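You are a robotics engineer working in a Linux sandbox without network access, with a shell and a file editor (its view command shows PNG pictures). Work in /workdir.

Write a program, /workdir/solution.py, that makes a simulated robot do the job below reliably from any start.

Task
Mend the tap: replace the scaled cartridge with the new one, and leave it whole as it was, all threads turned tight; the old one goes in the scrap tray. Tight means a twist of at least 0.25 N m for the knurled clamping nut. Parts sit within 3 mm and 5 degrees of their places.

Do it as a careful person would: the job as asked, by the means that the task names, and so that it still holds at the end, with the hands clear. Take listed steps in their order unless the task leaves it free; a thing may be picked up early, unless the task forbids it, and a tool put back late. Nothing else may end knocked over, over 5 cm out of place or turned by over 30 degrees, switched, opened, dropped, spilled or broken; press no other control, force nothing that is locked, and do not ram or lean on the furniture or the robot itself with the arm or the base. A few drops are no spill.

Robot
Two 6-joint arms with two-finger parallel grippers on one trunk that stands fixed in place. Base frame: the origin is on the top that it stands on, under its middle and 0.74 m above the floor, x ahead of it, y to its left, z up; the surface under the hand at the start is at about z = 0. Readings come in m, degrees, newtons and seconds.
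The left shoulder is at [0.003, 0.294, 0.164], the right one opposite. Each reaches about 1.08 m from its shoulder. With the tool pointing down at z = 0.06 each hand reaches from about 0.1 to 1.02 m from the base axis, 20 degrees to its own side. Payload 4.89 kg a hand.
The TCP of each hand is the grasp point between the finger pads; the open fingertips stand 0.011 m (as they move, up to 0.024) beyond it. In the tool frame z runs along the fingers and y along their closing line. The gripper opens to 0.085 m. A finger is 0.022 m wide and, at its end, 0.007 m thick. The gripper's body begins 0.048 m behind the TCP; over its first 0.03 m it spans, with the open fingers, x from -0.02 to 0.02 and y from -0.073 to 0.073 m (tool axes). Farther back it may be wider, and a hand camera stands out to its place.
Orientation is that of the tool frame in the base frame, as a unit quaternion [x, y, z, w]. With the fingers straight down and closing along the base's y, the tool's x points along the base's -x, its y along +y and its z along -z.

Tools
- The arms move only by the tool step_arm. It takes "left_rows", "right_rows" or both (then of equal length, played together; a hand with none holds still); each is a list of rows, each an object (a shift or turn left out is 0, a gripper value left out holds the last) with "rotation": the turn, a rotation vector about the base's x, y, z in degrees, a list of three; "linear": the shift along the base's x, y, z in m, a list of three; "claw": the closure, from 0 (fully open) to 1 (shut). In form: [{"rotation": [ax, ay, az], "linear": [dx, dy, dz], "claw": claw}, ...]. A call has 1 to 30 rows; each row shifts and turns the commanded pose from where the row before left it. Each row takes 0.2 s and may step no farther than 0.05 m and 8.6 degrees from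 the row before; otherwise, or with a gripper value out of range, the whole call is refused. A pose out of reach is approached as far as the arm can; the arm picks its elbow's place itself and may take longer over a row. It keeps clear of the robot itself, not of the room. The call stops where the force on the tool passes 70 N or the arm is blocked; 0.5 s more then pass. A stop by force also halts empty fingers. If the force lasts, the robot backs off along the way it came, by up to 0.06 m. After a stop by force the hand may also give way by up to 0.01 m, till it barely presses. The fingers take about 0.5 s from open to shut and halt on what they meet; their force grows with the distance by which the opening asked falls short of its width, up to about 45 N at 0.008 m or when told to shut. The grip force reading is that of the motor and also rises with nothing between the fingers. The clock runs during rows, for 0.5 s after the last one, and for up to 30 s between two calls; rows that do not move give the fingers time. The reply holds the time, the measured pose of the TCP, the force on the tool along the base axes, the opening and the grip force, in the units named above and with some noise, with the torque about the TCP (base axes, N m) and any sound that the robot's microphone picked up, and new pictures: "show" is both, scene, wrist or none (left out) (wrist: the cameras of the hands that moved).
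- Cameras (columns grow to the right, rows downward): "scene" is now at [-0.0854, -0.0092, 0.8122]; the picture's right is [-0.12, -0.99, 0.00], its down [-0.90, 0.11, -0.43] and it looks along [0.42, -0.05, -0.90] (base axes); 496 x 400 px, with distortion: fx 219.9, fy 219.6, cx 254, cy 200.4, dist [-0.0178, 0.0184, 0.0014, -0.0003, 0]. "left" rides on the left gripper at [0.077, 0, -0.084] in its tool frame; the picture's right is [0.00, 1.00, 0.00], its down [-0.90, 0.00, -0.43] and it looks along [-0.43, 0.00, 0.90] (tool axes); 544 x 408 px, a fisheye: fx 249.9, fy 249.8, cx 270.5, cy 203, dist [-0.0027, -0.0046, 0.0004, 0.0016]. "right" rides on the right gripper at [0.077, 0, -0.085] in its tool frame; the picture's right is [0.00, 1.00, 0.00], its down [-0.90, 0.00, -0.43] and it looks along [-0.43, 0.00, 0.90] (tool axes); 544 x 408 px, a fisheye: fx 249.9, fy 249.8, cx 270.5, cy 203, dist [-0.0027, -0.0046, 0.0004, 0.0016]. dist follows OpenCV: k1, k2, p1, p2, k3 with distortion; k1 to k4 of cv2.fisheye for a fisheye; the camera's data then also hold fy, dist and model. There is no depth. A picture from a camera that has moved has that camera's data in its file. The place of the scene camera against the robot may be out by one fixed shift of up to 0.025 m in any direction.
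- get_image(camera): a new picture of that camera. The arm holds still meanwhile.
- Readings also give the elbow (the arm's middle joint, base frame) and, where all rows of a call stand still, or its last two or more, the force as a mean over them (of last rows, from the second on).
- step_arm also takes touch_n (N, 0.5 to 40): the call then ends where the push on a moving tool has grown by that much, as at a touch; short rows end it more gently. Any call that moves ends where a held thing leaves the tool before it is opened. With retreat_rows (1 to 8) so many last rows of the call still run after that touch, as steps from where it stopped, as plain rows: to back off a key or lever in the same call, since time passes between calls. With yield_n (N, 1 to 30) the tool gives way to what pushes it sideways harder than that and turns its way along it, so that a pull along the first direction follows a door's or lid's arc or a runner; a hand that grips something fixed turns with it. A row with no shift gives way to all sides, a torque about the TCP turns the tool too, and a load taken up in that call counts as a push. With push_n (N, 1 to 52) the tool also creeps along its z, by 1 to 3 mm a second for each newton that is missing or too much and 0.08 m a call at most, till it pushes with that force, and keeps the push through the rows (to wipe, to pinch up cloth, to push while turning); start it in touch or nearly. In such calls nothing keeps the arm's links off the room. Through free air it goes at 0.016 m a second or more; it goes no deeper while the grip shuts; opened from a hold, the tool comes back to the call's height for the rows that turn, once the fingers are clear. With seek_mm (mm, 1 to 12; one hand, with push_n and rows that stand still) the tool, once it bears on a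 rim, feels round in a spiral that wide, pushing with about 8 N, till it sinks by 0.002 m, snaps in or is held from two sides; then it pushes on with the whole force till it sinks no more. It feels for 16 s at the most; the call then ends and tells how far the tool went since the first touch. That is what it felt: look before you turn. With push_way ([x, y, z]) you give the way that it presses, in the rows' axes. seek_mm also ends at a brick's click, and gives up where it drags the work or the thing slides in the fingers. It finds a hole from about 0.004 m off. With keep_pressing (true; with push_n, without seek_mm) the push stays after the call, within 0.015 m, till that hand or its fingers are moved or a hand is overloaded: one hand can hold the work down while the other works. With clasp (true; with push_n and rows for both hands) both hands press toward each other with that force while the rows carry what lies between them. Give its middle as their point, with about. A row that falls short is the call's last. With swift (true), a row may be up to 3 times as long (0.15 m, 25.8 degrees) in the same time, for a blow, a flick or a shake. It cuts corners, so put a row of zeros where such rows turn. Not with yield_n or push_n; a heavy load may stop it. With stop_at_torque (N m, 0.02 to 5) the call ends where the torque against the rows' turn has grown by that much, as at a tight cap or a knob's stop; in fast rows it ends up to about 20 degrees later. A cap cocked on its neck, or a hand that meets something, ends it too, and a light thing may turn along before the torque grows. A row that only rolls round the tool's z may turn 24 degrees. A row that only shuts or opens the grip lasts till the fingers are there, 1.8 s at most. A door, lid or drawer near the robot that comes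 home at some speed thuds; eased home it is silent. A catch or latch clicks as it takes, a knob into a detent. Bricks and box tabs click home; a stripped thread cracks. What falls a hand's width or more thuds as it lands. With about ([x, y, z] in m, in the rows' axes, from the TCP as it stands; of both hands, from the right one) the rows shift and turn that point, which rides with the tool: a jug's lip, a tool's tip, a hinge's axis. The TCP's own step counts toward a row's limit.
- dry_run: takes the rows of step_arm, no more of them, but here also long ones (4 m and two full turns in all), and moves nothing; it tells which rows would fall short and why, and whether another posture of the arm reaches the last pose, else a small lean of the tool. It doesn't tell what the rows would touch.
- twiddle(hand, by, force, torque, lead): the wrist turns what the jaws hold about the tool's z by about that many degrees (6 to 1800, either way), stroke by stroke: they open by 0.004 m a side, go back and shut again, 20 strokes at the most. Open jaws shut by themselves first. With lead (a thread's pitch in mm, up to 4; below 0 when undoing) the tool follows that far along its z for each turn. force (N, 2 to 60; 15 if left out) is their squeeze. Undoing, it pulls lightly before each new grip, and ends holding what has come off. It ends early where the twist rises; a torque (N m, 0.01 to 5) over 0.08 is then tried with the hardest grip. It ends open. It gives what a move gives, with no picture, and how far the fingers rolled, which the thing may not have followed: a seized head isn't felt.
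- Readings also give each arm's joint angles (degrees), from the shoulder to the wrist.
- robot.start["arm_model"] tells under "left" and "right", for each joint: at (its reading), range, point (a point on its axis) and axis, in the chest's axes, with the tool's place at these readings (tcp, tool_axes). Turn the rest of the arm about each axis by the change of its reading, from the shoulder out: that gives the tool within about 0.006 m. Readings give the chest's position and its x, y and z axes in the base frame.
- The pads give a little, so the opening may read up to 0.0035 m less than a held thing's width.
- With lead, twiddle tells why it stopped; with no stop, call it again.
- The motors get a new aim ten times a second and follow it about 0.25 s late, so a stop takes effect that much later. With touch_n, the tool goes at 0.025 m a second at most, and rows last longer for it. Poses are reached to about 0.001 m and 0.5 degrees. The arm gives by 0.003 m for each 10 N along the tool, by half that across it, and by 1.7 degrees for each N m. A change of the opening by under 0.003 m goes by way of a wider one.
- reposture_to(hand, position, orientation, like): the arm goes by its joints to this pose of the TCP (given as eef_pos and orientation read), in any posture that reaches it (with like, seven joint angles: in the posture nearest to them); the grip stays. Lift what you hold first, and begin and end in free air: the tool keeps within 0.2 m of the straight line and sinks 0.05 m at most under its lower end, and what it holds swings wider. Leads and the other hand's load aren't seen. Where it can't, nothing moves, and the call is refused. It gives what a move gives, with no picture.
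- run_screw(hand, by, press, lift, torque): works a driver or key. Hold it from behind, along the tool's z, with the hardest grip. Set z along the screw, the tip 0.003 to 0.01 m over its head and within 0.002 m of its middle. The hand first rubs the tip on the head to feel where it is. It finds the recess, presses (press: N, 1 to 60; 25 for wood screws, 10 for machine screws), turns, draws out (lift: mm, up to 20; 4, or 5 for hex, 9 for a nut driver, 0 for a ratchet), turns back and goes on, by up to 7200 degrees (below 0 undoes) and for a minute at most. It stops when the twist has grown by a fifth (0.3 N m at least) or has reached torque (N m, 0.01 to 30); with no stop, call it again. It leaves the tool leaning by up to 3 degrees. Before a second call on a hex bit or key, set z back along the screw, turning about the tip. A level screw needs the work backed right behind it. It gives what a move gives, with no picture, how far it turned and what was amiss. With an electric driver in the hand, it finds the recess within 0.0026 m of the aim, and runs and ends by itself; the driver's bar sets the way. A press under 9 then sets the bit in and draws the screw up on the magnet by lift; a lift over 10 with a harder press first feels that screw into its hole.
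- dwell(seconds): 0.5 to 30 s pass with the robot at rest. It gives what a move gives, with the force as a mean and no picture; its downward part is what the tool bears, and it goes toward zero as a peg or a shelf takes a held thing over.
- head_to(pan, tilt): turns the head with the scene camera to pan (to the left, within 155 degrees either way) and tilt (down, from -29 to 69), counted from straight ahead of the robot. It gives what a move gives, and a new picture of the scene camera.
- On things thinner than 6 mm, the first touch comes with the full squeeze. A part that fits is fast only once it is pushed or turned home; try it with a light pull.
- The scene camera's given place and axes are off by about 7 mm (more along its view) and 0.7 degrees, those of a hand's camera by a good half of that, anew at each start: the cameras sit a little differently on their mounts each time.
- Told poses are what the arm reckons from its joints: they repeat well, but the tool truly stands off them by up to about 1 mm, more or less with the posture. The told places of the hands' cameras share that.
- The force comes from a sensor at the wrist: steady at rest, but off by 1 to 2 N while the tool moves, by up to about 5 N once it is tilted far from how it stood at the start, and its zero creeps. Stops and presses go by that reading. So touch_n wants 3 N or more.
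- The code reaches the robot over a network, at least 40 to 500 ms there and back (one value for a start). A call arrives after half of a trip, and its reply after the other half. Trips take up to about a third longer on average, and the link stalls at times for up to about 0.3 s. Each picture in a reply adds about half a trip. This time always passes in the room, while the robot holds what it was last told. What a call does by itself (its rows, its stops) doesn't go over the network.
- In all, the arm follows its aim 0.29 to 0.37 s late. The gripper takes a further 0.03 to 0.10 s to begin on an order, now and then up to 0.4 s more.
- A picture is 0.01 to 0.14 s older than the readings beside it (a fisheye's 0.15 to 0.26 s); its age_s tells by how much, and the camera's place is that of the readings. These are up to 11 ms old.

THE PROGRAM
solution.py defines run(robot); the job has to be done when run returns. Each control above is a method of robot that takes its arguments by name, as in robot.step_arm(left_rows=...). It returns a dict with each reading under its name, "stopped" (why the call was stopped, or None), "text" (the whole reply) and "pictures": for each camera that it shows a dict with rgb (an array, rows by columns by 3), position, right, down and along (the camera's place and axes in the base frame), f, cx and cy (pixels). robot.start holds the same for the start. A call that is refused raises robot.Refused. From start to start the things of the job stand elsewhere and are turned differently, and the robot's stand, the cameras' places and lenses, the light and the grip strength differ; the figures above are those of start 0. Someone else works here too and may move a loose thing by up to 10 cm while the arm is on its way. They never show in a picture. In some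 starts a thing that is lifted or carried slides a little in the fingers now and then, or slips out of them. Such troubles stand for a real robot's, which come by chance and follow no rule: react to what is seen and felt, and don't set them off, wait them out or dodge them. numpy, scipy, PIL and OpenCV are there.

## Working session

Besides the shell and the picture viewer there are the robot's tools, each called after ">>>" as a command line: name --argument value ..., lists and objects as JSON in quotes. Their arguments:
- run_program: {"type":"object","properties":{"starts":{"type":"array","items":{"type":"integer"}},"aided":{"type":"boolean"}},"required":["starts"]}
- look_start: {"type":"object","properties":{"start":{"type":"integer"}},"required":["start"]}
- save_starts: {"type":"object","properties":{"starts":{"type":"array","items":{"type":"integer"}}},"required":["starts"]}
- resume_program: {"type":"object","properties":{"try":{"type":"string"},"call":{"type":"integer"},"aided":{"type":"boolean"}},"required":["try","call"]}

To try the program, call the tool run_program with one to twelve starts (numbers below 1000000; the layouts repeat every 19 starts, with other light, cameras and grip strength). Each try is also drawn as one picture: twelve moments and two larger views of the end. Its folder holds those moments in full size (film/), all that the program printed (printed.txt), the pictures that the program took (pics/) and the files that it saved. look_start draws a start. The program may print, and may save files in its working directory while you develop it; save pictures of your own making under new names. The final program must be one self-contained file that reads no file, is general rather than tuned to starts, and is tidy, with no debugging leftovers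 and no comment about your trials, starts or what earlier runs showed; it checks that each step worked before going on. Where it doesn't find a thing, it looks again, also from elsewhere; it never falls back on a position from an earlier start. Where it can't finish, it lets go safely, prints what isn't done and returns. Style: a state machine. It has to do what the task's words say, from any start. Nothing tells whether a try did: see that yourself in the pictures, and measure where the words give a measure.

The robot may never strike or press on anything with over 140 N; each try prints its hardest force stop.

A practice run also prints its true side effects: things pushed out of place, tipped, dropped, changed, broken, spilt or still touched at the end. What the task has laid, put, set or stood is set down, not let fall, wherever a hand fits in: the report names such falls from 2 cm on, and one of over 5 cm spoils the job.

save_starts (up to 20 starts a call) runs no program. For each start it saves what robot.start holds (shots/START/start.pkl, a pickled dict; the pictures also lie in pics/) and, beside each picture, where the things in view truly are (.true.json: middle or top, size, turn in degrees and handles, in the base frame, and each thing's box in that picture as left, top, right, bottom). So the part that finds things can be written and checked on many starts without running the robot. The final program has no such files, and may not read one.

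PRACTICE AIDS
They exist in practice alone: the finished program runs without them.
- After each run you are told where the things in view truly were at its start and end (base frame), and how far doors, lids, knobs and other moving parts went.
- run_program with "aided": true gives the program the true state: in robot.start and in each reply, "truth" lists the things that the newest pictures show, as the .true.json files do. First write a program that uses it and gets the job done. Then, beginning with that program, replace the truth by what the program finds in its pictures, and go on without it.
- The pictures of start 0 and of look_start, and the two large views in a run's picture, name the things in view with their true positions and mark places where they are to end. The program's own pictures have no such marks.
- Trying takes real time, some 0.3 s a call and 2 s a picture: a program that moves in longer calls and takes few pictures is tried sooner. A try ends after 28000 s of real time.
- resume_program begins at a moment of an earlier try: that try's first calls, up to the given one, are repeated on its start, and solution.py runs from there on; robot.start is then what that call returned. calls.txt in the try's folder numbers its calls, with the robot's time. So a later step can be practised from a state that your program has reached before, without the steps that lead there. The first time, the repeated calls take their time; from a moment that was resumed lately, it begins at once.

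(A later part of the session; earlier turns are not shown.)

```bash
cd /workdir && cat src/c1_fit.py src/c2_find.py src/c3_kit.py
```

```text
# ---------------------------------------------------------------- fitting a shape to pictures

def outline(view, shape, pose):
    """The shape's edge points that the view shows: in the part's frame, as pixels, and their normals."""
    shown = shape.edges_seen(carry_points(inverse(pose), view.pose[:3, 3]))
    shown = shown[view.sees(carry_points(pose, shape.points[shown]))]
    pixels, ahead = (view.project(carry_points(pose, shape.points[shown] + step * shape.ways[shown]))
                     for step in (0, 0.0005))
    return shape.points[shown], pixels, unit(ahead - pixels)[:, ::-1] * (1, -1)


def nearest_edges(view, pixels, normals, reach):
    """For each pixel, the way along its normal to the best edge within reach, and its worth."""
    steps = np.arange(-reach - 1, reach + 1.25, 0.5)
    along = normals[:, ::-1] * (1, -1)
    lines = pixels[:, None] + normals[:, None] * steps[:, None]
    colours = sum(sample(view.rgb, lines + aside * along[:, None]) for aside in (-1, 0, 1)) / 3
    slope = length(ndimage.gaussian_filter1d(colours, 1.2, axis=1, order=1, mode="nearest"))
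    slope /= colours.mean(axis=(1, 2))[:, None] + 40
    left, middle, right = slope[:, :-2], slope[:, 1:-1], slope[:, 2:]
    peaks = middle * ((middle >= left) & (middle > right))
    best = np.argmax(np.sqrt(peaks) * np.exp(-(steps[1:-1] / reach) ** 2), axis=1)[:, None]
    left, middle, right, peak = (np.take_along_axis(v, best, axis=1)[:, 0] for v in (left, middle, right, peaks))
    fraction = np.clip((right - left) / (2 * (2 * middle - left - right) + 1e-9), -1, 1)
    return steps[1:-1][best[:, 0]] + 0.5 * fraction, peak ** 2 / (peak ** 2 + 0.025 ** 2)


def adjust(sights, count):
    """The change, a vector of about unit size, for which sights(change) lie best on the pictures' edges.

    A sight is a view, a shape and the shape's pose.
    """
    change = np.zeros(count)
    for reach in (5, 4, 3, 2.5, 2, 2):
        slopes, misses, worths = [np.zeros((0, count))], [[]], [[]]
        nudged = [sights(change + 1e-3 * axis) for axis in np.eye(count)]
        for sight, *others in zip(sights(change), *nudged):
            points, pixels, normals = outline(*sight)
            if len(points):
                moves = [view.project(carry_points(pose, points)) - pixels for view, _, pose in others]
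                slopes.append((moves * normals).sum(axis=2).T / 1e-3)
                miss, worth = nearest_edges(sight[0], pixels, normals, reach)
                misses.append(miss)
                worths.append(worth)
        slope, miss, worth = map(np.concatenate, (slopes, misses, worths))
        step = np.zeros(count)
        for _ in range(5):
            weighted = slope.T * worth / (1 + ((miss - slope @ step) / (0.3 * reach)) ** 2)
            step = np.linalg.solve(weighted @ slope + np.eye(count), weighted @ miss - change)
        change += step
    return change


ANY_WAY = (0.01, 0.01, 0.01, 20, 20, 20)
ON_THE_LEVEL = (0.01, 0.01, 0, 0, 0, 20)
UP_AND_LEVEL = (0.01, 0.01, 0.01, 0, 0, 20)


def refine(views, shape, guess, freedom, axes=np.eye(3)):
    """Draw the pose onto the pictures' edges; freedom is how far it may shift and turn in these axes."""
    pivot = shift(*carry_points(guess, shape.middle))
    pivot[:3, :3] = axes

    def moved(change):
        return pivot @ shift_and_turn(change * freedom) @ inverse(pivot) @ guess

    return moved(adjust(lambda change: [(view, shape, moved(change)) for view in views], 6))


def agreement(edges, pixels, normals):
    """How well the picture's edges at these pixels run across these normals, summed over the pixels."""
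    twice = np.column_stack([normals[:, 0] ** 2 - normals[:, 1] ** 2, 2 * normals[:, 0] * normals[:, 1]])
    return sample(edges, pixels).reshape(pixels.shape[:-2] + (-1,)) @ np.float32(twice.ravel())


def likeness(views, shape, pose):
    """From about 0 where the pictures show no such shape in this pose, to 1."""
    outlines = [(view.edges, *outline(view, shape, pose)[1:]) for view in views]
    count = sum(len(pixels) for _, pixels, _ in outlines)
    return sum(agreement(*seen) for seen in outlines if len(seen[1])) / (count + 20 * len(views))


def search(views, shape, seeds, shifts, keep):
    """Try each seed pose with each shift. Gives the best few poses, one for a seed."""
    place = carry_points(seeds[0], shape.middle)
    soft = [blur(view.edges, 0.002 * view.focal[0] / length(place - view.pose[:3, 3])) for view in views]
    tried = []
    for seed in seeds:
        total, count = np.zeros(len(shifts)), 20 * len(views)
        for view, edges in zip(views, soft):
            points, pixels, normals = (values[::2] for values in outline(view, shape, seed))
            if len(points):
                points = carry_points(seed, points)
                slopes = [(view.project(points + 0.01 * axis) - view.project(points - 0.01 * axis)) / 0.02
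                          for axis in (X, Y, Z)]
                moves = np.tensordot(np.float32(shifts), np.float32(slopes), 1)
                total += agreement(edges, np.float32(pixels) + moves, normals)
                count += len(points)
        tried.append((total.max() / count, shift(*shifts[total.argmax()]) @ seed))
    return [pose for _, pose in sorted(tried, key=lambda one: -one[0])[:keep]]


def fits(views, shape, seeds, shifts, freedom, keep=10, axes=np.eye(3)):
    """The likeness and the refined pose for each of the best seeds, the likest first."""
    poses = [refine(views, shape, pose, freedom, axes) for pose in search(views, shape, seeds, shifts, keep)]
    return sorted(((likeness(views, shape, pose), pose) for pose in poses), key=lambda one: -one[0])


def polish(views, shape, pose):
    """The best fit among the poses close to this one."""
    pivot = shift(*carry_points(pose, shape.middle))
    seeds = [pivot @ turn(angles) @ inverse(pivot) @ pose for angles in product((-6, 0, 6), repeat=3)]
    return fits(views, shape, seeds, disc(0.006, np.arange(-0.006, 0.0061, 0.002), 0.002), ANY_WAY, 3)[0]


def disc(reach, heights=(0.0,), cell=0.003):
    """Shifts that fill a level disc, at each height."""
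    shifts = np.concatenate([level_grid((-reach, -reach), (reach, reach), cell, z) for z in heights]).reshape(-1, 3)
    return shifts[length(shifts[:, :2]) <= reach + 1e-6]


# ---------------------------------------------------------------- the tap and the camera's mount

LEVER_SEAT = 0.1105
DOT_HEIGHT = LEVER_SEAT + DOTS[0, 2]
DOT_SPACING = length(DOTS[1] - DOTS[0])
MOUNT_PLAY = np.array([0.004, 0.004, 0.008, 0.5, 0.5, 0.5])


def find_dots(view, place, reach):
    """The pixels of the blue and the red dot on the lever's hub near this place, or None."""
    cell = 0.0005
    grid = level_grid(place - reach, place + reach, cell, DOT_HEIGHT)
    rgb = sample(view.rgb, view.project(grid))
    warmth = (rgb[..., 0] - rgb[..., 2]) / (rgb.sum(axis=-1) + 60)
    redness = (rgb[..., 0] - rgb[..., 1]) / (rgb.sum(axis=-1) + 60)
    rim = np.radians(np.arange(0, 360, 30))

    def spots(shade):
        shade = ndimage.gaussian_filter(shade, 1.5)
        around = [ndimage.shift(shade, 10 * np.array([np.cos(a), np.sin(a)]), order=0, mode="nearest") for a in rim]
        strength = (shade - np.max(around, axis=0)) * view.sees(grid)
        peaks = np.argwhere((strength == ndimage.maximum_filter(strength, 11)) & (strength > 0.025))
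        return [(strength[tuple(peak)], peak) for peak in peaks]

    def middle(shade, peak):
        cells = np.moveaxis(np.indices(shade.shape), 0, -1)
        for _ in range(3):
            apart = length(cells - peak)
            floor, top = np.median(shade[abs(apart - 10) < 1]), np.median(shade[apart < 3])
            weight = np.clip((shade - floor) / (top - floor + 1e-9), 0.3, 0.8) - 0.3
            peak = np.array(ndimage.center_of_mass((weight + 1e-9) * (apart < 9)))
        return grid[0, 0] + np.append(peak * cell, 0)

    reds = spots(redness)
    pairs = [(blue_strength * red_strength, blue, red) for blue_strength, blue in spots(-warmth)
             for red_strength, red in reds if abs(length(blue - red) * cell - DOT_SPACING) < 0.003]
    if not pairs:
        return None
    _, blue, red = max(pairs, key=lambda pair: pair[0])
    return view.project(np.array([middle(rgb[..., 2] - rgb[..., 0], blue), middle(rgb[..., 0] - rgb[..., 1], red)]))


def fit_tap(views, dots, place):
    """The tap's pose and the error of the camera's mount: roughly by the dots, then by the edges."""
    def tap_and_mount(values):
        return upright(place + 0.01 * values[:2], 10 * values[2]), shift_and_turn(values[3:] * MOUNT_PLAY)

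    def dot_misses(values):
        tap, mount = tap_and_mount(values)
        misses = [view.project(carry_points(view.seeming(mount) @ tap @ shift(z=LEVER_SEAT), DOTS)) - pixels
                  for view, pixels in zip(views, dots)]
        return np.append(np.ravel(misses) / 0.3, values[3:])

    tries = [least_squares(dot_misses, np.eye(9)[2] * yaw / 10, loss="soft_l1", f_scale=3) for yaw in (0, 120, 240)]
    rough = min(tries, key=lambda result: result.cost).x

    def sights(change):
        tap, mount = tap_and_mount(rough + change)
        return [(view, shape, view.seeming(mount) @ tap @ shift(z=z))
                for view in views for shape, z in ((LEVER_SHAPE, LEVER_SEAT), (BOARD_SHAPE, 0))]

    return tap_and_mount(rough + adjust(sights, 9))


# ---------------------------------------------------------------- the parts: how they lie and how they are held

THICK = 0.016 * Z
FINGER_PLAY = 0.016
Grip = namedtuple("Grip", "tool point width opening cost")


def grip(point, width, depth, pitch=0.0, facing=np.eye(4), cost=0.0):
    """The fingers shut on this point of a part, with their tips that deep beyond it.

    A grip costs more the shallower it is, and the farther it is from the part's axis.
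    """
    tool = shift(*point) @ facing @ turn(Y * pitch) @ FINGERS_DOWN @ shift(z=depth - fingertip(width))
    return Grip(tool, np.array(point), width, width + FINGER_PLAY, cost + 0.003 / depth + (length(point[:2]) / 0.06) ** 2)


def slanted_grips(points, width, pitches=range(-180, 180, 15), facings=(np.eye(4),), cost=0.0):
    return [grip(point, width, depth, pitch, facing, cost)
            for point, depth, pitch, facing in product(points, (0.005, 0.011), pitches, facings)]


def spins(*angles):
    return [turn(Z * angle) for angle in angles]


class Where(Enum):
    ON_TAP = "is still to come off the tap"
    LOOSE = "is not in its place"
    LOST = "could not be found"
    DONE = "is in its place"


class Part:
    """A part of the tap: what it is like, and what is known of it now.

    work_grips hold it for the work at the tap, other grips for standing it up. rests are the attitudes
    in which it may be let go on the table, each with its cost; from those below PASSING_REST it ends upright.
    """

    PASSING_REST = 6
    tint, period, flips = "grey", 15, (0, 180)
    rests = [(0, np.eye(4)), (1, turn(Y * 15)), (1, turn(Y * -15)), (6, turn(Y * 90)), (6, turn(Y * -90)), (14, turn(Y * 180))]
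    attitudes = [turn(Z * yaw) @ turn(Y * tilt) for tilt in (20, 40, 65, 90, 115, 140, 160)
                 for yaw in np.linspace(0, 360, int(25 * np.sin(np.radians(tilt))), endpoint=False)]

    def __init__(self, name, where=Where.ON_TAP, tint=None):
        self.name, self.where, self.tint = name, where, tint or self.tint
        self.pose = self.last_place = None
        self.setbacks = self.searches = 0
        self.ready = self.set_down = self.fast = False

    def fit_for_work(self, pose, held):
        return lean(pose) < 0.1 and any(held.tool is work_grip.tool for work_grip in self.work_grips)

    def tint_shown(self, views, pose):
        """How much of the part's own tint the views show where it would be, from 0 to 1."""
        points = carry_points(pose, THICK + 0.8 * (self.shape.points[::5] - THICK))
        shown = np.concatenate([sample(view.tints[self.tint], view.project(points))[view.sees(points)] for view in views])
        return shown.sum() / (len(shown) + 1)

    def lowest(self, pose):
        return carry_points(pose, self.shape.points)[:, 2].min()

    def resting(self, attitude, place, z=0.0):
        """The pose in this attitude with the thick of the part over the place and its lowest point at z."""
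        thick = carry_points(attitude, THICK)
        return shift(place[0] - thick[0], place[1] - thick[1], z - self.lowest(attitude)) @ attitude

    def alike(self, pose):
        """The poses that are the same as this one to the fingers."""
        if 1 < lean(pose) < 179:
            pose = shift(*pose[:3, 3]) @ turn(Z * bearing(pose[:3, 2])) @ turn(Y * lean(pose))
            return [pose @ turn(Z * spin) for spin in range(0, 360, 15)]
        return [pose @ turn(Z * spin) for spin in range(0, 360, self.period)]


class Lever(Part):
    shape, bulk, seat, period, flips = LEVER_SHAPE, LEVER_BULK, LEVER_SEAT, 360, (0,)
    work_grips = [grip((0.037, 0, 0.028), 0.0195, 0.022, 0, facing, cost) for cost, facing in enumerate(spins(0, 180))]
    handle = np.array([(0.039, 0, 0.028), (0.06, 0, 0.031), (0.084, 0, 0.034)])
    grips = (slanted_grips(handle, 0.0195, facings=spins(0, 180))
             + slanted_grips(handle, 0.008, facings=[turn(Y * -8) @ turn(X * 90) @ spin for spin in spins(0, 180)])
             + slanted_grips(handle[:2] - 0.004 * Z, 0.0195, (150, 165, 180, -165, -150), spins(0, 180), cost=3)
             + slanted_grips([(0, 0, 0.005), (0, 0, 0.01)], 0.045, facings=spins(90, -90), cost=1.5)
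             + slanted_grips([(0, 0, 0.01)], 0.045, range(-180, 180, 30), spins(0, 30, 60, 120, 150, 180), cost=7))
    rests = [(0, np.eye(4)), (1, turn(X * 20)), (1, turn(X * -20)), (2, turn(X * 35)), (2, turn(X * -35)),
             (1.5, turn(Y * -25)), (3, turn(Y * -40)), (5, turn(Y * -50)),
             (6, turn(X * 90)), (6, turn(X * -90)), (14, turn(Y * -6) @ turn(X * 180))]
    attitudes = [turn(Z * yaw) @ turn(Y * pitch) @ turn(X * roll) for yaw, pitch, roll
                 in product(range(0, 360, 10), range(-42, 57, 14), (0, 30, -30, 90, -90, 150, -150, 180))]

    def alike(self, pose):
        return [pose]


class Cover(Part):
    shape, bulk, seat = COVER_SHAPE, COVER_BULK, 0.0802
    work_grips = [grip((0, 0, 0.0135), 0.0563, 0.0115)]
    grips = slanted_grips([(0, 0, 0.003), (0, 0, 0.008), (0, 0, 0.014)], 0.0563)


class Nut(Part):
    shape, bulk, seat, tint = NUT_SHAPE, NUT_BULK, 0.082, "brass"
    work_grips = [grip((0, 0, 0.0135), 0.049, 0.0115)]
    grips = slanted_grips([(0, 0, 0.0035), (0, 0, 0.0085), (0, 0, 0.0135)], 0.049)


class Cartridge(Part):
    shape, bulk, seat, period, flips = CARTRIDGE_SHAPE, CARTRIDGE_BULK, 0.058, 180, (0,)
    work_grips = [grip((0, 0, 0.063), 0.0101, 0.0115, 0, facing) for facing in spins(0, 90)]
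    grips = ([grip((0, 0, 0.063), 0.0115, 0.011 - abs(pitch) / 8000, pitch, facing)
              for pitch, facing in product(range(-60, 61, 15), spins(0, 90))]
             + slanted_grips([(0, 0, 0.018), (0, 0, 0.013)], 0.035, (-75, -60, 60, 75, -90, 90), spins(0, 90), cost=1)
             + slanted_grips([(0, 0, 0.063)], 0.0115, (-90, 90), cost=6)
             + slanted_grips([(0, 0, 0.0345)], 0.069, (90,), [turn(X * 90), turn(X * -90)], cost=1))
    rests = [(0, np.eye(4)), (1, turn(Y * 15)), (1, turn(Y * -15)), (14, turn(Y * 90)), (14, turn(Y * -90))]
```

```bash
cd /workdir && cat src/d_hand.py src/e_room.py
```

```text
# ---------------------------------------------------------------- the arm

FULL_OPENING = 0.085
FULL_SQUEEZE = 0.009
STIFFNESS = 3300
WRIST_BACK = 0.242
WRIST_LINK = 0.1
WRIST_RADIUS = 0.05


class Hand:
    """One arm: its last readings, the pose that it was last told, and its moves."""

    def __init__(self, robot, side):
        self.robot, self.side = robot, side
        model = robot.start["arm_model"][side]
        self.foot = np.array(model["point"][0][:2])
        across = np.array(model["axis"][1]) * np.sign(model["axis"][1][1])
        self.side_step = np.subtract(model["tcp"], model["point"][0]) @ across
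        self.mount_error = np.eye(4)
        self.least_opening = None
        self.sound = None
        self.read(robot.start)
        self.aim, self.force_at_rest = self.pose.copy(), self.force

    def read(self, reply):
        self.pose = shift(*reply[self.side + "_eef_pos"])
        self.pose[:3, :3] = Rotation.from_quat(reply[self.side + "_orientation"]).as_matrix()
        self.force = np.array(reply[self.side + "_contact_force"])
        self.moment = np.array(reply[self.side + "_moment"])
        self.opening = reply[self.side + "_gripper_width"]
        self.stopped = reply["stopped"]
        self.text = reply["text"]
        heard = " ".join(re.findall("heard:.*", self.text))
        self.sound = [self.sound, *re.findall("snap|pop", heard)][-1]

    @property
    def place(self):
        return self.pose[:2, 3]

    @property
    def height(self):
        return self.pose[2, 3]

    @property
    def push(self):
        """How much harder the hand presses down than at its last rest."""
        return self.force[2] - self.force_at_rest[2]

    def heading(self, place):
        """The way that the arm points when the wrist is over this place."""
        reach = np.asarray(place[:2]) - self.foot
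        return bearing(reach) - np.degrees(np.arcsin(np.clip(self.side_step / length(reach), -1, 1)))

    def wrist(self, tool):
        """For a tool pose: the middles of the wrist's housings, and the angle of its last joint."""
        middle = tool[:3, 3] - WRIST_BACK * tool[:3, 2]
        across = turn(Z * self.heading(middle))[:3, 1]
        link = unit(np.cross(tool[:3, 2], across))
        inner = middle - WRIST_LINK * link
        housings = [middle, middle + 0.02 * link, inner, inner - self.side_step / 2 * across, inner - self.side_step * across]
        return np.array(housings), bearing(-link @ tool[:3, :2])

    def may_reach(self, tool):
        """A quick guess, which spares dry runs."""
        housings, roll = self.wrist(tool)
        twisted = abs(unit(housings[2] - housings[4]) @ tool[:3, 2]) > 0.88
        return abs(roll) < 168 and not twisted and 0.24 < length(housings[0, :2] - self.foot) < 0.86

    def can_follow(self, poses):
        some = poses[::-1][::len(poses) // 30 + 1][::-1]
        try:
            return "fall short" not in self.robot.dry_run(**self.rows(some))["text"]
        except self.robot.Refused:
            return False

    def rest(self):
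        """Let the arm and the camera catch up, and reckon on from where the arm has come to."""
        self.play([self.aim])
        self.aim, self.force_at_rest = self.pose.copy(), self.force

    def look(self):
        self.rest()
        picture = self.robot.get_image(camera=self.side)["pictures"][self.side]
        return View(picture, self.mount_error, self.pose, self.opening)

    def rows(self, poses, openings=None):
        rows, before = [], self.aim
        for index, pose in enumerate(poses):
            rows.append({"linear": (pose[:3, 3] - before[:3, 3]).tolist(),
                         "rotation": turn_between(before, pose).tolist()})
            if openings is not None:
                rows[-1]["claw"] = float(np.clip(1 - openings[index] / FULL_OPENING, 0, 1))
            before = pose
        return {self.side + "_rows": rows}

    def play(self, poses, openings=None, **options):
        """Step through the poses. Tells whether a stop ended that early."""
        for first in range(0, len(poses), 30):
            batch = poses[first:first + 30]
            widths = None if openings is None else openings[first:first + 30]
            self.read(self.robot.step_arm(**self.rows(batch, widths), **options))
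            fell_short = "as far as the arm can" in self.text
            if self.stopped and "row's line" in self.stopped:
                way = unit(batch[-1][:3, 3] - self.aim[:3, 3])
                self.aim = shift(*way * np.dot(way, self.pose[:3, 3] - self.aim[:3, 3])) @ self.aim
            else:
                self.aim = (self.pose if self.stopped or fell_short else batch[-1]).copy()
            if self.least_opening is not None and (
                    self.opening < self.least_opening or "left the tool" in (self.stopped or "")):
                self.least_opening = None
                raise Setback("it has left the fingers")
            if fell_short:
                raise Setback("a pose was out of reach")
            if self.stopped:
                return True
        return False

    def line(self, start, goal, step, turn_step):
        """Poses from start to goal, turning the way round that the wrist's range allows."""
        yaws, swings = [], []
        for pose in (start, goal):
            housings, roll = self.wrist(pose)
            near = self.heading(housings[0]) + roll
            yaw, swing = split_turn(pose @ FINGERS_DOWN)
            yaws.append(near + wrap(yaw - near))
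            swings.append(swing)
        angle = abs(yaws[1] - yaws[0]) + length(swings[1] - swings[0])
        count = int(np.ceil(max(length(goal[:3, 3] - start[:3, 3]) / step, angle / turn_step, 1e-3)))
        return [shift(*(1 - s) * start[:3, 3] + s * goal[:3, 3])
                @ turn((1 - s) * swings[0] + s * swings[1])
                @ turn(Z * ((1 - s) * yaws[0] + s * yaws[1])) @ FINGERS_DOWN
                for s in np.arange(1, count + 1) / count]

    def path(self, goals, step, turn_step):
        """Poses along straight lines through the goals, with a short rest at each corner."""
        legs = [self.line(start, goal, step, turn_step) + [goal] for start, goal in zip([self.aim, *goals], goals)]
        return sum(legs, [])[:-1]

    def move(self, *goals, step=0.035, opening=None):
        """Go through free air."""
        empty = self.least_opening is None
        poses = self.path(goals, step, 18.0 if empty else 8.0)
        openings = None if opening is None else [opening] * len(poses)
        if self.play(poses, openings, **({"swift": True} if empty else {})):
            raise Setback("the arm was stopped on its way")

    def settle(self, goal, within=0.0004):
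        """Work off what the arm's own error leaves between it and the goal."""
        for _ in range(3):
            error, twist = goal[:3, 3] - self.pose[:3, 3], turn_between(self.pose, goal)
            if length(error[:2]) < within and length(twist) < 0.5:
                break
            aim = turn(0.6 * twist) @ self.aim
            aim[:3, 3] = self.aim[:3, 3] + 0.6 * error
            self.play([aim])
        self.aim = self.pose.copy()

    def nudge(self, x=0.0, y=0.0, z=0.0, rest=2):
        """A small shift, then a rest that gives a steady force reading."""
        self.play([shift(x, y, z) @ self.aim] * (1 + rest))

    def feel(self, travel, force=4.0, step=0.003):
        """Shift slowly by the travel, or until something is touched. Tells whether it was."""
        count = max(1, int(np.ceil(length(travel) / step)))
        return self.play([shift(*travel * (k + 1) / count) @ self.aim for k in range(count)], touch_n=force)

    def bear(self, force):
        """Press down with about this force on what is touched; below 0, pull."""
        self.nudge(z=(self.push - force) / STIFFNESS)

    def seek(self):
        """Feel round for the opening on whose rim the load bears."""
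        self.play([self.aim] * 3, push_n=8, seek_mm=3)
        self.aim = self.pose.copy()

    def twist(self, angle, rise=0.0, step=22.5, **options):
        """Turn about the vertical, anticlockwise as seen from above, while rising."""
        count = max(1, int(np.ceil(abs(angle) / step)))
        return self.play([shift(z=rise * s) @ self.aim @ turn(-Z * angle * s)
                          for s in np.arange(1, count + 1) / count], **options)

    def close_on(self, width):
        """Shut gently on a thing of this width. Tells whether such a thing is now held."""
        count = max(2, round((self.opening - width) / 0.004))
        openings = list(np.linspace(self.opening, width, count)[1:]) + [max(0.0, width - FULL_SQUEEZE)] * 2
        self.play([self.aim] * len(openings), openings)
        return abs(self.opening - width) < 0.0035

    def open_to(self, opening):
        self.least_opening = None
        self.play([self.aim] * 2, [min(opening, self.opening + 0.003), opening])


# ---------------------------------------------------------------- the table and what stands on it

LEAFLET_HEIGHT = 0.27
LEAFLET_SLOPE = 0.3
LEAST_LIKENESS = 0.24
PLAIN_LIKENESS = 0.4


class Room:
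    """Maps of the table from above, and the poses of the tap, the tray and the parts."""

    LOW, HIGH, CELL = np.array([-0.2, -0.85]), np.array([0.9, 0.55]), 0.005

    def __init__(self, parts):
        self.parts = parts
        self.tap = self.tray = None
        self.bare = np.zeros(self.grid(0).shape[:2], bool)
        self.open_table = np.zeros(self.bare.shape)
        self.far_edge, self.right_edge = self.HIGH[0], self.LOW[1]

    def grid(self, z):
        return level_grid(self.LOW, self.HIGH, self.CELL, z)

    def depth_in(self, mask):
        return ndimage.distance_transform_edt(mask) * self.CELL

    def read_map(self, values, points):
        cells = np.moveaxis((points[..., :2] - self.LOW) / self.CELL, -1, 0)
        return ndimage.map_coordinates(values, cells, order=1, mode="nearest")

    def things(self, without):
        things = [(TAP_BULK, self.tap), (TRAY_BULK, self.tray)]
        things += [(part.bulk, part.pose) for part in self.parts if part is not without]
        return [(bulk, pose) for bulk, pose in things if pose is not None]

    def screens(self, without, margin=0.0):
        return [(pose, np.stack([bulk[:, 0:6:2] - margin, bulk[:, 1:6:2] + margin], axis=1))
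                for bulk, pose in self.things(without)]

    def screen(self, views, without, margin=0.0):
        """Have the views leave out what is hidden by the things that are known."""
        for view in views:
            view.screens = self.screens(without, margin)

    def chart(self, views):
        """Map how far each place is from the table's edge and from big things, such as the leaflet."""
        grid = self.grid(0)
        low = from_above(views, [view.table for view in views], grid).max(axis=0).filled(0) > 0.5
        if self.tray is not None:
            low |= distance_to(TRAY_BULK, self.tray, grid) < 0.015
        low = largest_patch(ndimage.binary_opening(low))
        big = self.depth_in(self.depth_in(~low) < 0.04) <= 0.04
        self.open_table = self.depth_in(~big) - self.depth_in(big)
        self.far_edge, self.right_edge = grid[self.open_table > 0.02, 0].max(), grid[self.open_table > 0.02, 1].min()

    def note_bare(self, views):
        table = from_above(views, [view.table for view in views], self.grid(0.005)).max(axis=0)
        self.bare = np.where(np.ma.getmaskarray(table), self.bare, table.data > 0.5)

    def find_tray(self, views):
        """Lay the tray's outline over what is red. Tells whether it fits anywhere."""
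        grid = self.grid(TRAY_RIM)
        for view in views:
            view.screens = []
        red = from_above(views, [view.tints["red"] for view in views], grid).mean(axis=0)
        votes = np.float32((2 * red - 1).filled(0))
        near = level_grid((-0.12, -0.12), (0.12, 0.12), self.CELL, 0.002)
        best, pose = 0.0, None
        for yaw in range(0, 180, 6):
            apart = distance_to(TRAY_BULK[:1], turn(Z * yaw), near)
            inside, around = (cv2.filter2D(votes, -1, np.float32(mask / mask.sum()))
                              for mask in (apart < 0, (apart > 0.005) & (apart < 0.025)))
            match = np.maximum(inside, 0) * np.maximum(-around, 0)
            if match.max() > best:
                best, pose = match.max(), upright(grid.reshape(-1, 3)[match.argmax()], yaw)
        if best > 0.25:
            self.tray = pose
        return best > 0.25

    def in_tray(self, part):
        local = carry_points(inverse(self.tray) @ part.pose, part.shape.points)
        return np.all(np.abs(local[:, :2]) < TRAY_BULK[0, [1, 3]]) and local[:, 2].min() < TRAY_FLOOR + 0.005

    def blots(self, views, part, z=0.02, least=0.0):
        """Places where the views agree on a small thing that is not known yet, the likest to the part first."""
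        grid = self.grid(z)
        if self.tap is not None:
            grid[distance_to(TAP_BULK[:1], self.tap, self.grid(0)) < 0.008] += BOARD_TOP * Z
        self.screen(views, part, 0.005)
        news = from_above(views, [blur(view.news, 1.5) for view in views], grid).min(axis=0)
        tints = from_above(views, [0.2 + 0.8 * view.tints[part.tint] for view in views], grid)
        behind = np.array([eye + (grid - eye) * eye[2] / (eye[2] - z) for eye in (view.pose[:3, 3] for view in views)])
        tints[self.read_map(self.open_table, behind) < -0.01] = np.ma.masked
        tint = tints.sum(axis=0) / (0.5 * tints.count(axis=0) + 0.5 * len(views))
        strength = blur(np.sqrt((news * tint).filled(0)) * (self.open_table > -0.01), 0.011 / self.CELL)
        clearness = strength * (1 - blur(news.filled(1), 0.04 / self.CELL)) ** 4
        peaks = (strength == ndimage.maximum_filter(strength, 9)) & (strength > 0.15) & (clearness >= least)
        return list(grid[peaks][np.argsort(-clearness[peaks])][:, :2])

    def clearance(self, points, without):
        """How far each point is from everything but the table.

        Big things may lean back as the leaflet does, and walls may rise at the table's far and right edges.
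        """
        aside = np.maximum(*(self.read_map(self.open_table, points - slope * points[..., 2:] * X)
                             for slope in (0, LEAFLET_SLOPE)))
        gaps = [np.maximum(aside, points[..., 2] - LEAFLET_HEIGHT),
                self.far_edge - points[..., 0], points[..., 1] - self.right_edge]
        return np.min(gaps + [distance_to(bulk, pose, points) for bulk, pose in self.things(without)], axis=0)

    def misfit(self, part, pose):
        """By how much the part would float, or a good piece of it sink into something, in this pose."""
        points = carry_points(pose, part.shape.points[::3])
        tap, *others = (distance_to(bulk, where, points) for bulk, where in self.things(part))
        gaps = np.min([np.maximum(tap, -distance_to(TAP_BORE, self.tap, points)), *others], axis=0)
        thick = carry_points(inverse(self.tap) @ pose, THICK) - THICK
        below_seat = 2 * (part.seat - thick[2]) * (length(thick[:2]) < 0.015)
        return max(min(gaps.min(), points[:, 2].min()), -np.percentile(gaps, 6), -points[:, 2].min(), below_seat)

    def top_of_tap(self, without):
        return max(pose[2, 3] + bulk[:, 5].max() for bulk, pose in self.things(without)
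                   if length(pose[:2, 3] - self.tap[:2, 3]) < 0.03)

    def free_spots(self, part, space, foot):
        """Bare places near the tap with that much space round them, or with as much as there is."""
        grid = self.grid(0.003)
        spaces = np.min([self.clearance(grid, part), self.clearance(self.grid(0.05), part),
                         self.depth_in(ndimage.binary_closing(self.bare)), length(grid[..., :2] - foot) - 0.22], axis=0)
        merit = np.where(spaces > 0.04, np.minimum(spaces, space) - 0.1 * length(grid - self.tap[:3, 3]), -1)
        spots = []
        while merit.max() > -1 and len(spots) < 6:
            spots.append(grid.reshape(-1, 3)[merit.argmax()] * (1, 1, 0))
            merit[length(grid - spots[-1]) < 0.06] = -1
        return spots

    def tray_spots(self):
        return [carry_points(self.tray, (along, 0, TRAY_FLOOR)) for along in (0, 0.035, -0.035)]

    def perches(self, part):
        """Where the thick of the part may be if it has fallen onto the tap: over its seat, or on top of something."""
        points = self.tap[:3, 3] + disc(0.06, np.arange(0.07, 0.17, 0.004), 0.004)
        gap, lower = (np.min([distance_to(bulk, pose, points - down * Z) for bulk, pose in self.things(part)], axis=0)
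                      for down in (0, 0.02))
        over_seat = (length(points[:, :2] - self.tap[:2, 3]) < 0.015) & (points[:, 2] > part.seat + THICK[2] - 0.003)
        return points[(gap < 0.03) & (over_seat | ((gap > 0) & (lower < gap - 0.003)))]

    def recognise(self, views, part, place, on_tap=False):
        """The part's pose near the place, however it lies, or None."""
        def merit(fit):
            score, pose = fit
            doubts = [0.04 * (1 < lean(pose) < 179), 15 * (self.misfit(part, pose) - 0.003),
                      3 * (0.45 - part.tint_shown(views, pose))]
            return score - np.maximum(doubts, 0).sum()

        self.screen(views, part)
        level = [turn(Z * yaw) @ turn(X * flip) for flip in part.flips for yaw in range(0, part.period - 5, 10)]
        if on_tap:
            top = shift(*place, self.top_of_tap(part))
            level, tilted = ([top @ attitude @ shift(*-THICK) for attitude in some] for some in (level, part.attitudes))
            shifts = self.perches(part) - top[:3, 3]
        else:
            floors = [0.0] + [bulk[0, 5] for bulk, pose in ((TAP_BULK, self.tap), (TRAY_BULK, self.tray))
                              if distance_to(bulk[:1], pose, np.append(place, 0)) < 0.015]
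            level, tilted = ([part.resting(attitude, place) for attitude in some] for some in (level, part.attitudes))
            shifts = disc(0.03, floors)
        found = fits(views, part.shape, level, shifts, UP_AND_LEVEL if on_tap else ON_THE_LEVEL)
        if merit(max(found, key=merit)) < PLAIN_LIKENESS:
            rough = sorted(fits(views, part.shape, tilted, shifts, ANY_WAY, 8 + len(tilted) // 15), key=merit)[-3:]
            found += [(score, pose) for score, pose in (polish(views, part.shape, pose) for _, pose in rough)
                      if on_tap or all(abs(lean(pose) - flip) > 10 for flip in part.flips)]
        best = max(found, key=merit)
        return best[1] if merit(best) > LEAST_LIKENESS else None
```

```bash
cd /workdir && cat src/f_pilot.py; cat dev/trace.py dev/inject.py
```

```text
# ---------------------------------------------------------------- moving about the table

HOVER = 0.05
OPEN_MIDDLE = (0.33, -0.12)


@lru_cache(maxsize=None)
def hand_points(opening):
    """Points all over the gripper and its camera, in the tool frame."""
    steps = np.array(list(product(np.linspace(0, 1, 5), repeat=3)))
    steps = steps[(np.abs(steps - 0.5) == 0.5).any(axis=1)]
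    camera = np.array([(0.038, -0.016, -0.13), (0.104, 0.016, -0.08)])
    return np.concatenate([low + steps * (high - low) for low, high in (*hand_boxes(opening), camera)])


def hand_lowest(tool, *openings):
    """The height of the hand's lowest point at any of these openings."""
    return tool[2, 3] + min((hand_points(round(opening, 3)) @ tool[2, :3]).min() for opening in openings)


class Pilot:
    """Takes the hand, and the part that it holds, about the room without touching anything."""

    def __init__(self, hand, room):
        self.hand, self.room = hand, room
        self.load = self.grip = self.held = None
        self.first_likeness = self.first_offset = None

    def gap(self, tool, opening, without=None):
        """How far the hand and the wrist would be from the things in the room."""
        housings = self.hand.wrist(tool)[0]
        points = carry_points(tool, hand_points(round(opening, 3)))
        return min(self.room.clearance(points, without).min(),
                   min(self.room.clearance(housings, without).min(), housings[:, 2].min()) - WRIST_RADIUS)

    def way_gap(self, tool, opening):
        """Like gap, but for a hand on its way: its load and the table count too."""
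        gaps = [self.gap(tool, opening, self.load), hand_lowest(tool, opening)]
        if self.load:
            points = carry_points(tool @ self.held, self.load.shape.points[::7])
            gaps += [self.room.clearance(points, self.load).min(), points[:, 2].min()]
        return min(gaps)

    def clear_way(self, stations, opening, heights):
        """Corners of a way through the stations, at the first of these heights at which it is clear; or None."""
        hand = self.hand
        for z in heights:
            corners = [at_height(pose, max(z, pose[2, 3])) for pose in (hand.aim, *stations)]
            across = [pose for leg in zip(corners, corners[1:]) for pose in hand.line(*leg, 0.015, 10)]
            down = hand.line(corners[-1], stations[-1], 0.02, 10)
            if (all(self.way_gap(pose, max(opening, hand.opening)) > 0.012 for pose in across)
                    and all(self.way_gap(pose, opening) > 0.001 for pose in down)):
                return [pose for before, pose in zip([hand.aim] + corners, corners + stations[-1:])
                        if not np.allclose(before, pose)] or stations[-1:]
        return None

    def route(self, goal, opening, then):
        """Corners of a clear way to the goal that the arm can follow, and go on from to then; or None."""
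        middle = hand_down(OPEN_MIDDLE, self.hand.heading(OPEN_MIDDLE), 0.0)
        for stations, heights in product(([goal], [middle, goal]), ((0.0, 0.07, 0.11, 0.15), (0.19, 0.24, 0.3, 0.38))):
            corners = self.clear_way(stations, opening, heights)
            if corners and self.hand.can_follow(self.hand.path(corners + list(then), 0.05, 25)):
                return corners
        return None

    def travel(self, goal, opening=FULL_OPENING, then=()):
        """Go to the goal if there is a way. Tells whether there was."""
        corners = self.route(goal, self.grip.width if self.load else opening, then)
        if corners and self.load:
            self.hand.move(*corners, step=0.025)
        elif corners:
            self.hand.move(*corners, opening=opening)
        return bool(corners)

    def look_from(self, poses):
        return [self.hand.look() for pose in poses if self.hand.may_reach(pose) and self.travel(pose)]

    def look_around(self, place, z, part, twist=0.0):
        """Views of a place from three sides, as near and as slanting as the room allows."""
        hand, target, views = self.hand, np.append(place, z), []
        sides = np.array([-120, 0, 120]) * (1 if hand.wrist(hand.aim)[1] < 0 else -1)
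        for side in sides + twist:
            for (back, rise), aside in product(((0.05, 0.09), (0.0, 0.1), (0.07, 0.17), (-0.03, 0.17), (0.08, 0.3)),
                                               (0, 30, -30)):
                yaw = hand.heading(place) + side + aside
                pose = hand_down(place, yaw, z + rise) @ shift(x=back)
                eye = carry_points(pose, CAMERA_PLACE)
                blocked = any(hidden(*carry_points(inverse(where), [eye, target]), boxes)
                              for where, boxes in self.room.screens(part)) and z < 0.05
                if not blocked and self.way_gap(pose, FULL_OPENING) > 0.015 and (seen := self.look_from([pose])):
                    views += seen
                    break
        return views

    def can_hold(self, tool, held, part, margin):
        """Whether the hand fits round the part there, and on its way in or out."""
        near, back = (tool @ shift(z=-way) for way in (HOVER / 2, HOVER))
        stages = ((tool, held.opening), (tool, held.width), (near, held.opening), (back, held.opening))
        return (self.hand.may_reach(tool) and self.hand.may_reach(back)
                and all(self.gap(pose, opening, part) > margin for pose, opening in stages))

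    def rests(self, part, tool, width, margin):
        """The rests, with their costs, that a hand at this pose in the part's frame can leave it in."""
        rests = []
        for cost, attitude in part.rests:
            laid = part.resting(attitude, (0, 0)) @ tool
            if slant(laid) < 86 and hand_lowest(laid, width, width + FINGER_PLAY) > margin:
                rests.append((cost + (slant(laid) / 45) ** 2, cost >= part.PASSING_REST, attitude))
        return sorted(rests, key=lambda rest: rest[0])

    def holds(self, part):
        """Ways to take the part, as its pose and a grip: work grips first, then those that best stand it up."""
        poses, roll, ways = part.alike(part.pose), self.hand.wrist(self.hand.aim)[1], []
        for held in part.work_grips + part.grips:
            local = carry_points(inverse(held.tool), part.shape.points)[:, None]
            low, high = np.moveaxis(hand_boxes(held.width + 0.005), 1, 0)
            rests = self.rests(part, held.tool, held.width, 0.001)
            if not rests or np.all((local > low) & (local < high), axis=2).any():
                continue
            narrow = held._replace(opening=held.width + 0.007)
            for pose in poses:
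                tool = pose @ held.tool
                cost = (held.cost + rests[0][0] + (slant(tool) / 45) ** 2 - 10 * part.fit_for_work(pose, held)
                        + abs(self.hand.wrist(tool)[1] - roll) / 1000)
                ways += [(cost + more, margin, pose, way) for more, margin, way
                         in ((0, 0.012, held), (0.7, 0.005, held), (2, 0.001, held), (3, 0.0005, narrow))
                         if slant(tool) < 76 and hand_lowest(tool, way.width, way.opening) > 0.001]
        for _, margin, pose, held in sorted(ways, key=lambda way: way[0]):
            if self.can_hold(pose @ held.tool, held, part, margin):
                yield pose, held

    def way_out(self):
        """The shift along the table that frees the hand and its load from whatever is above them."""
        start = shift(z=0.003) @ self.hand.aim
        least = min(0.002, self.way_gap(start, self.grip.width) - 0.001)
        ways = [reach * spin[:3, 0] for reach in (0.03, 0.06, 0.09, 0.12) for spin in spins(*range(0, 360, 15))]
        for way in [np.zeros(3)] + ways:
            stages = [*np.linspace(way + 0.1 * Z, way, 11), *np.linspace(way, 0, 11)]
            if all(self.way_gap(shift(*stage) @ start, self.grip.width) > least for stage in stages):
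                return way
        return np.zeros(3)

    def placings(self, spots=None):
        """Poses in which the load can be let go, the best first."""
        part, hand, tool = self.load, self.hand, inverse(self.held)
        roll = hand.wrist(hand.aim)[1]
        for cost, passing, attitude in self.rests(part, tool, self.grip.width, -0.002):
            for spot in spots or self.room.free_spots(part, 0.16 if cost > 0.5 else 0.09, hand.foot):
                poses = [part.resting(spin @ attitude, spot, spot[2]) for spin in spins(*range(0, 360, 15))]
                for pose in sorted(poses, key=lambda pose: abs(hand.wrist(pose @ tool)[1] - 0.7 * roll)):
                    opposite = shift(*spot) @ turn(Z * 180) @ shift(*-spot) @ pose @ tool
                    beside = self.room.clearance(carry_points(pose, part.shape.points[::7]) + 0.02 * Z, part).min()
                    if (beside > (0.008 if spots else 0.035)
                            and self.can_hold(pose @ tool, self.grip, part, 0.003 if spots else 0.008)
                            and (spots or not passing
                                 or any(self.can_hold(opposite @ half, self.grip, part, 0.015) for half in spins(0, 180)))):
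                        yield pose

    def take_up(self, part, pose, held):
        """Note how the part sits in the fingers, which have centred it and squared it between them."""
        off = inverse(self.hand.pose) @ pose @ held.tool
        self.load, self.grip = part, held._replace(opening=held.width + FINGER_PLAY)
        self.held = shift(off[0, 3], 0, off[2, 3]) @ turn(Y * turn_between(np.eye(4), off)[1]) @ inverse(held.tool)
        self.hand.least_opening = min(held.width, self.hand.opening) - 0.004

    def let_go(self):
        """Open the fingers and draw them back."""
        self.load = None
        self.hand.open_to(self.grip.opening)
        self.hand.move(self.hand.aim @ shift(z=-HOVER - slant(self.hand.aim) / 2500), step=0.012)

    def look_at_load(self):
        view = self.hand.look()
        self.room.screen([view], self.load)
        return [view], self.load.shape, self.hand.pose

    def note_hold(self):
        """Note how the freshly gripped load looks, as the measure for check_hold."""
        views, shape, tool = self.look_at_load()
        seen = refine(views, shape, tool @ self.held, (0.002, 0.001, 0.002, 0, 0, 0), tool[:3, :3])
        self.first_likeness, self.first_offset = likeness(views, shape, seen), inverse(tool @ self.held) @ seen

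    def check_hold(self):
        """See how the load sits in the fingers now. Tells whether it has done no more than slide up or down."""
        views, shape, tool = self.look_at_load()
        before, axes = tool @ self.held @ self.first_offset, tool[:3, :3]
        seeds = [shift(z=slide) @ before for slide in np.arange(-0.015, 0.01, 0.003)]
        score, seen = fits(views, shape, seeds, disc(0), (0.0004, 0.0004, 0.004, 0.5, 0.5, 0), len(seeds))[0]
        pivot = shift(*carry_points(before, self.grip.point))
        seeds = [pivot @ turn(axes[:, 1] * angle) @ inverse(pivot) @ before for angle in range(-180, 180, 6)]
        shifts = disc(0.014, cell=0.002)[:, :2] @ axes[:, ::2].T
        swung_score, swung = fits(views, shape, seeds, shifts, (0.003, 0.0004, 0.003, 0.5, 8, 0), 4, axes)[0]
        if swung_score > score + 0.08:
            score, seen = swung_score, swung
        if score < 0.6 * self.first_likeness:
            if self.load.ready:
                raise Fumble("it cannot be made out in the fingers")
            return True
        if length(turn_between(before, seen)) > 5 or length(seen[:2, 3] - before[:2, 3]) > 0.005:
            self.held = inverse(tool) @ seen @ inverse(self.first_offset)
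            return False
        if abs(slide := seen[2, 3] - before[2, 3]) > 0.0015:
            self.held = inverse(tool) @ shift(z=slide) @ tool @ self.held
        return True

    def slide(self):
        """How far the load has slid out of the fingers from where they meant to hold it."""
        return (self.held @ self.grip.tool)[2, 3]


import pickle, contextlib, traceback, time, sys
np.set_printoptions(suppress=True, precision=1, linewidth=200)
_V=[]; _LOG=None; _N=[0]; _STATE=['']; _JOB=[None]
def log(*a): print(*a,file=_LOG,flush=True)
def mm(P): return None if P is None else f"{(P[:3,3]*1000).round(1)} y{split_turn(P)[0]:.1f} l{lean(P):.1f}"
def hs(h):
    t=[l for l in h.text.split('\n') if l.startswith('t:')][0][3:]
    ex=[l[:17] if l.startswith('stopped in') else l[:70] for l in h.text.split('\n') if not l.startswith(('left','right_','right j','chest','head','t:','truth'))]
    return f"t{t} p{(h.pose[:3,3]*1000).round(1)} r{h.wrist(h.pose)[1]:.0f} s{slant(h.pose):.0f} f{h.force} mz{h.moment[2]} w{h.opening*1000:.1f} {' '.join(ex)}"
def _look(self):
    self.rest(); d=self.robot.get_image(camera=self.side); p=d['pictures'][self.side]; _N[0]+=1
    pickle.dump(dict(p,tool=self.pose,w=self.opening,truth=d.get('truth'),mount=self.mount_error,parts=_JOB[0] and {p.name:p.pose for p in _JOB[0].parts},held=_JOB[0] and _JOB[0].pilot.held,tray=_JOB[0] and _JOB[0].room.tray),open(f'{_N[0]:03d}_{_STATE[0]}.pkl','wb'))
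    v=View(p,self.mount_error,self.pose,self.opening); v.truth=d.get('truth'); v.n=_N[0]; _V[:]=[v]; return v
Hand.look=_look
def _wrap(cls,name,show):
    f=getattr(cls,name)
    def g(self,*a,**k):
        r=f(self,*a,**k); log('   ',name,show(self,r,a,k)); return r
    g.__name__=name; setattr(cls,name,g)
for _n in ('feel','bear','seek','close_on','twist','settle'): _wrap(Hand,_n,lambda s,r,a,k:f"{r} {hs(s)}")
_wrap(Job,'nut_is_free',lambda s,r,a,k:f"{r} {hs(s.hand)}")
_wrap(Job,'lower',lambda s,r,a,k:f"{r} proud {s.proud()*1000:.1f} at {mm(inverse(s.room.tap)@s.hand.pose@s.pilot.held)}")
_wrap(Job,'carry',lambda s,r,a,k:f"{mm(r)} {hs(s.hand)}")
_wrap(Pilot,'check_hold',lambda s,r,a,k:f"{r} pic{_N[0]} {(s.held[:3,3]*1000).round(1)} {_F[-2:]} {_inhand(s)}")
_wrap(Pilot,'note_hold',lambda s,r,a,k:f"pic{_N[0]} {s.first_likeness:.2f} {s.first_offset[:3,3]*1000} {_inhand(s)}")
def _inhand(s):
    t=_true(_V,s.load)
    return t and f'true {carry_points(inverse(s.hand.pose),t[0])*1000} tilt {t[2]}'
_lg=Pilot.let_go
def _let(s): log('    let_go',hs(s.hand)); _lg(s)
Pilot.let_go=_let
_wrap(Pilot,'take_up',lambda s,r,a,k:f"{(s.held[:3,3]*1000).round(1)} pt{a[2].point*1000} w{a[2].width*1000:.0f}+{(a[2].opening-a[2].width)*1000:.0f} rel{slant(a[2].tool):.0f}")
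_wrap(Room,'find_tray',lambda s,r,a,k:f"{r} {mm(s.tray)}")
_wrap(Room,'blots',lambda s,r,a,k:f"{[tuple(int(x*1000) for x in p) for p in r[:5]]}")
def _true(views,part):
    for v in views:
        for o in getattr(v,'truth',None) or []:
            if part.name in o['name'] and 'centre' in o: return o['centre'],o['yaw'],o['tilt']
_wrap(Room,'recognise',lambda s,r,a,k:f"pics{[v.n for v in a[0]]} {mm(r)} {_F[-2:]} true {_true(a[0],a[1])}")
_F=[]; _fits=fits
def fits(*a,**k):
    r=_fits(*a,**k); _F.append(f"{r[0][0]:.2f} {mm(r[0][1])}"); return r
def _state(name):
    f=getattr(Job,name)
    def g(self):
        _JOB[0]=self; _STATE[0]=name+'_'+self.part.name.split()[0]
        if name!='choose': log(name.upper(),self.part.name,hs(self.hand),f'cpu{time.process_time():.0f}')
        n=len(_F)
        try: return f(self)
        except Exception as e: log('  !!',repr(e),hs(self.hand)); raise
        finally:
            if name in('inspect','pick'): log('    seen',f'pic{_N[0]}',_F[n:])
            if name=='find_tray': log('    tap',mm(self.room.tap)); pickle.dump((self.room.open_table,self.room.bare,self.room.tap,self.room.tray,self.hand.mount_error),open('room.pk','wb'))
    g.__name__=name; setattr(Job,name,g)
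for _n in 'make_room find_tap find_tray choose find look_over pick lift set_aside scrap lay_down fit press_home unscrew screw_on tighten inspect recover finish'.split(): _state(_n)
_run=run
def run(robot):
    global _LOG
    _LOG=open('log.txt','w')
    try: _run(robot)
    except Exception: traceback.print_exc(file=_LOG); print('CRASH',traceback.format_exc()[-400:])


_INJ=dict(rng=None,left=None,count={})
_MOST={'lever':(3,1),'cover':(1,.3),'clamping nut':(1,.3),'scaled cartridge':(1,.7),'new cartridge':(1,.7)}
_tu=Pilot.take_up
def _take(s,part,pose,held):
    _tu(s,part,pose,held)
    if _INJ['rng'] is None: _INJ['rng']=np.random.default_rng(int(abs(s.hand.mount_error[0,3])*1e9)%100000)
    r=_INJ['rng']; _INJ['left']=None
    if _STATE[0].startswith(('pick','unscrew')) and abs(s.hand.robot.start['left_eef_pos'][0]-0.4664)>1e-4 and _INJ['count'].get(part.name,0)<_MOST[part.name][0] and r.random()<_MOST[part.name][1]: _INJ['left']=int(r.integers(4,18))
Pilot.take_up=_take
_mv=Hand.move; _pl=Hand.play
def _move(s,*goals,step=0.035,opening=None):
    if s.least_opening is None or _INJ['left'] is None: return _mv(s,*goals,step=step,opening=opening)
    poses=s.path(goals,step,8.0); n=_INJ['left']; J=_JOB[0]; part=J.part
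    while n<len(poses) and min(part.lowest(p@J.pilot.held) for p in poses[n:n+4])<0.04: n+=1
    if n>=len(poses): _INJ['left']=max(0,n-len(poses)); return _mv(s,*goals,step=step,opening=opening)
    _INJ['left']=None; _INJ['count'][part.name]=_INJ['count'].get(part.name,0)+1; w=J.pilot.grip.width; s.least_opening=None
    ps=(poses+[poses[-1]]*3)[:n+4]
    _pl(s,ps,[max(0,w-FULL_SQUEEZE)]*n+[w+0.006]*4)
    log('  INJECTED',hs(s)); raise Setback('injected')
Hand.move=_move
_print=print
def print(*a,**k):
    if 'file' in k: return _print(*a,**k)
    t=' '.join(map(str,a))
    if 'is in its place.' not in t: _print(t.replace('Setback with the ','')[:150])
```

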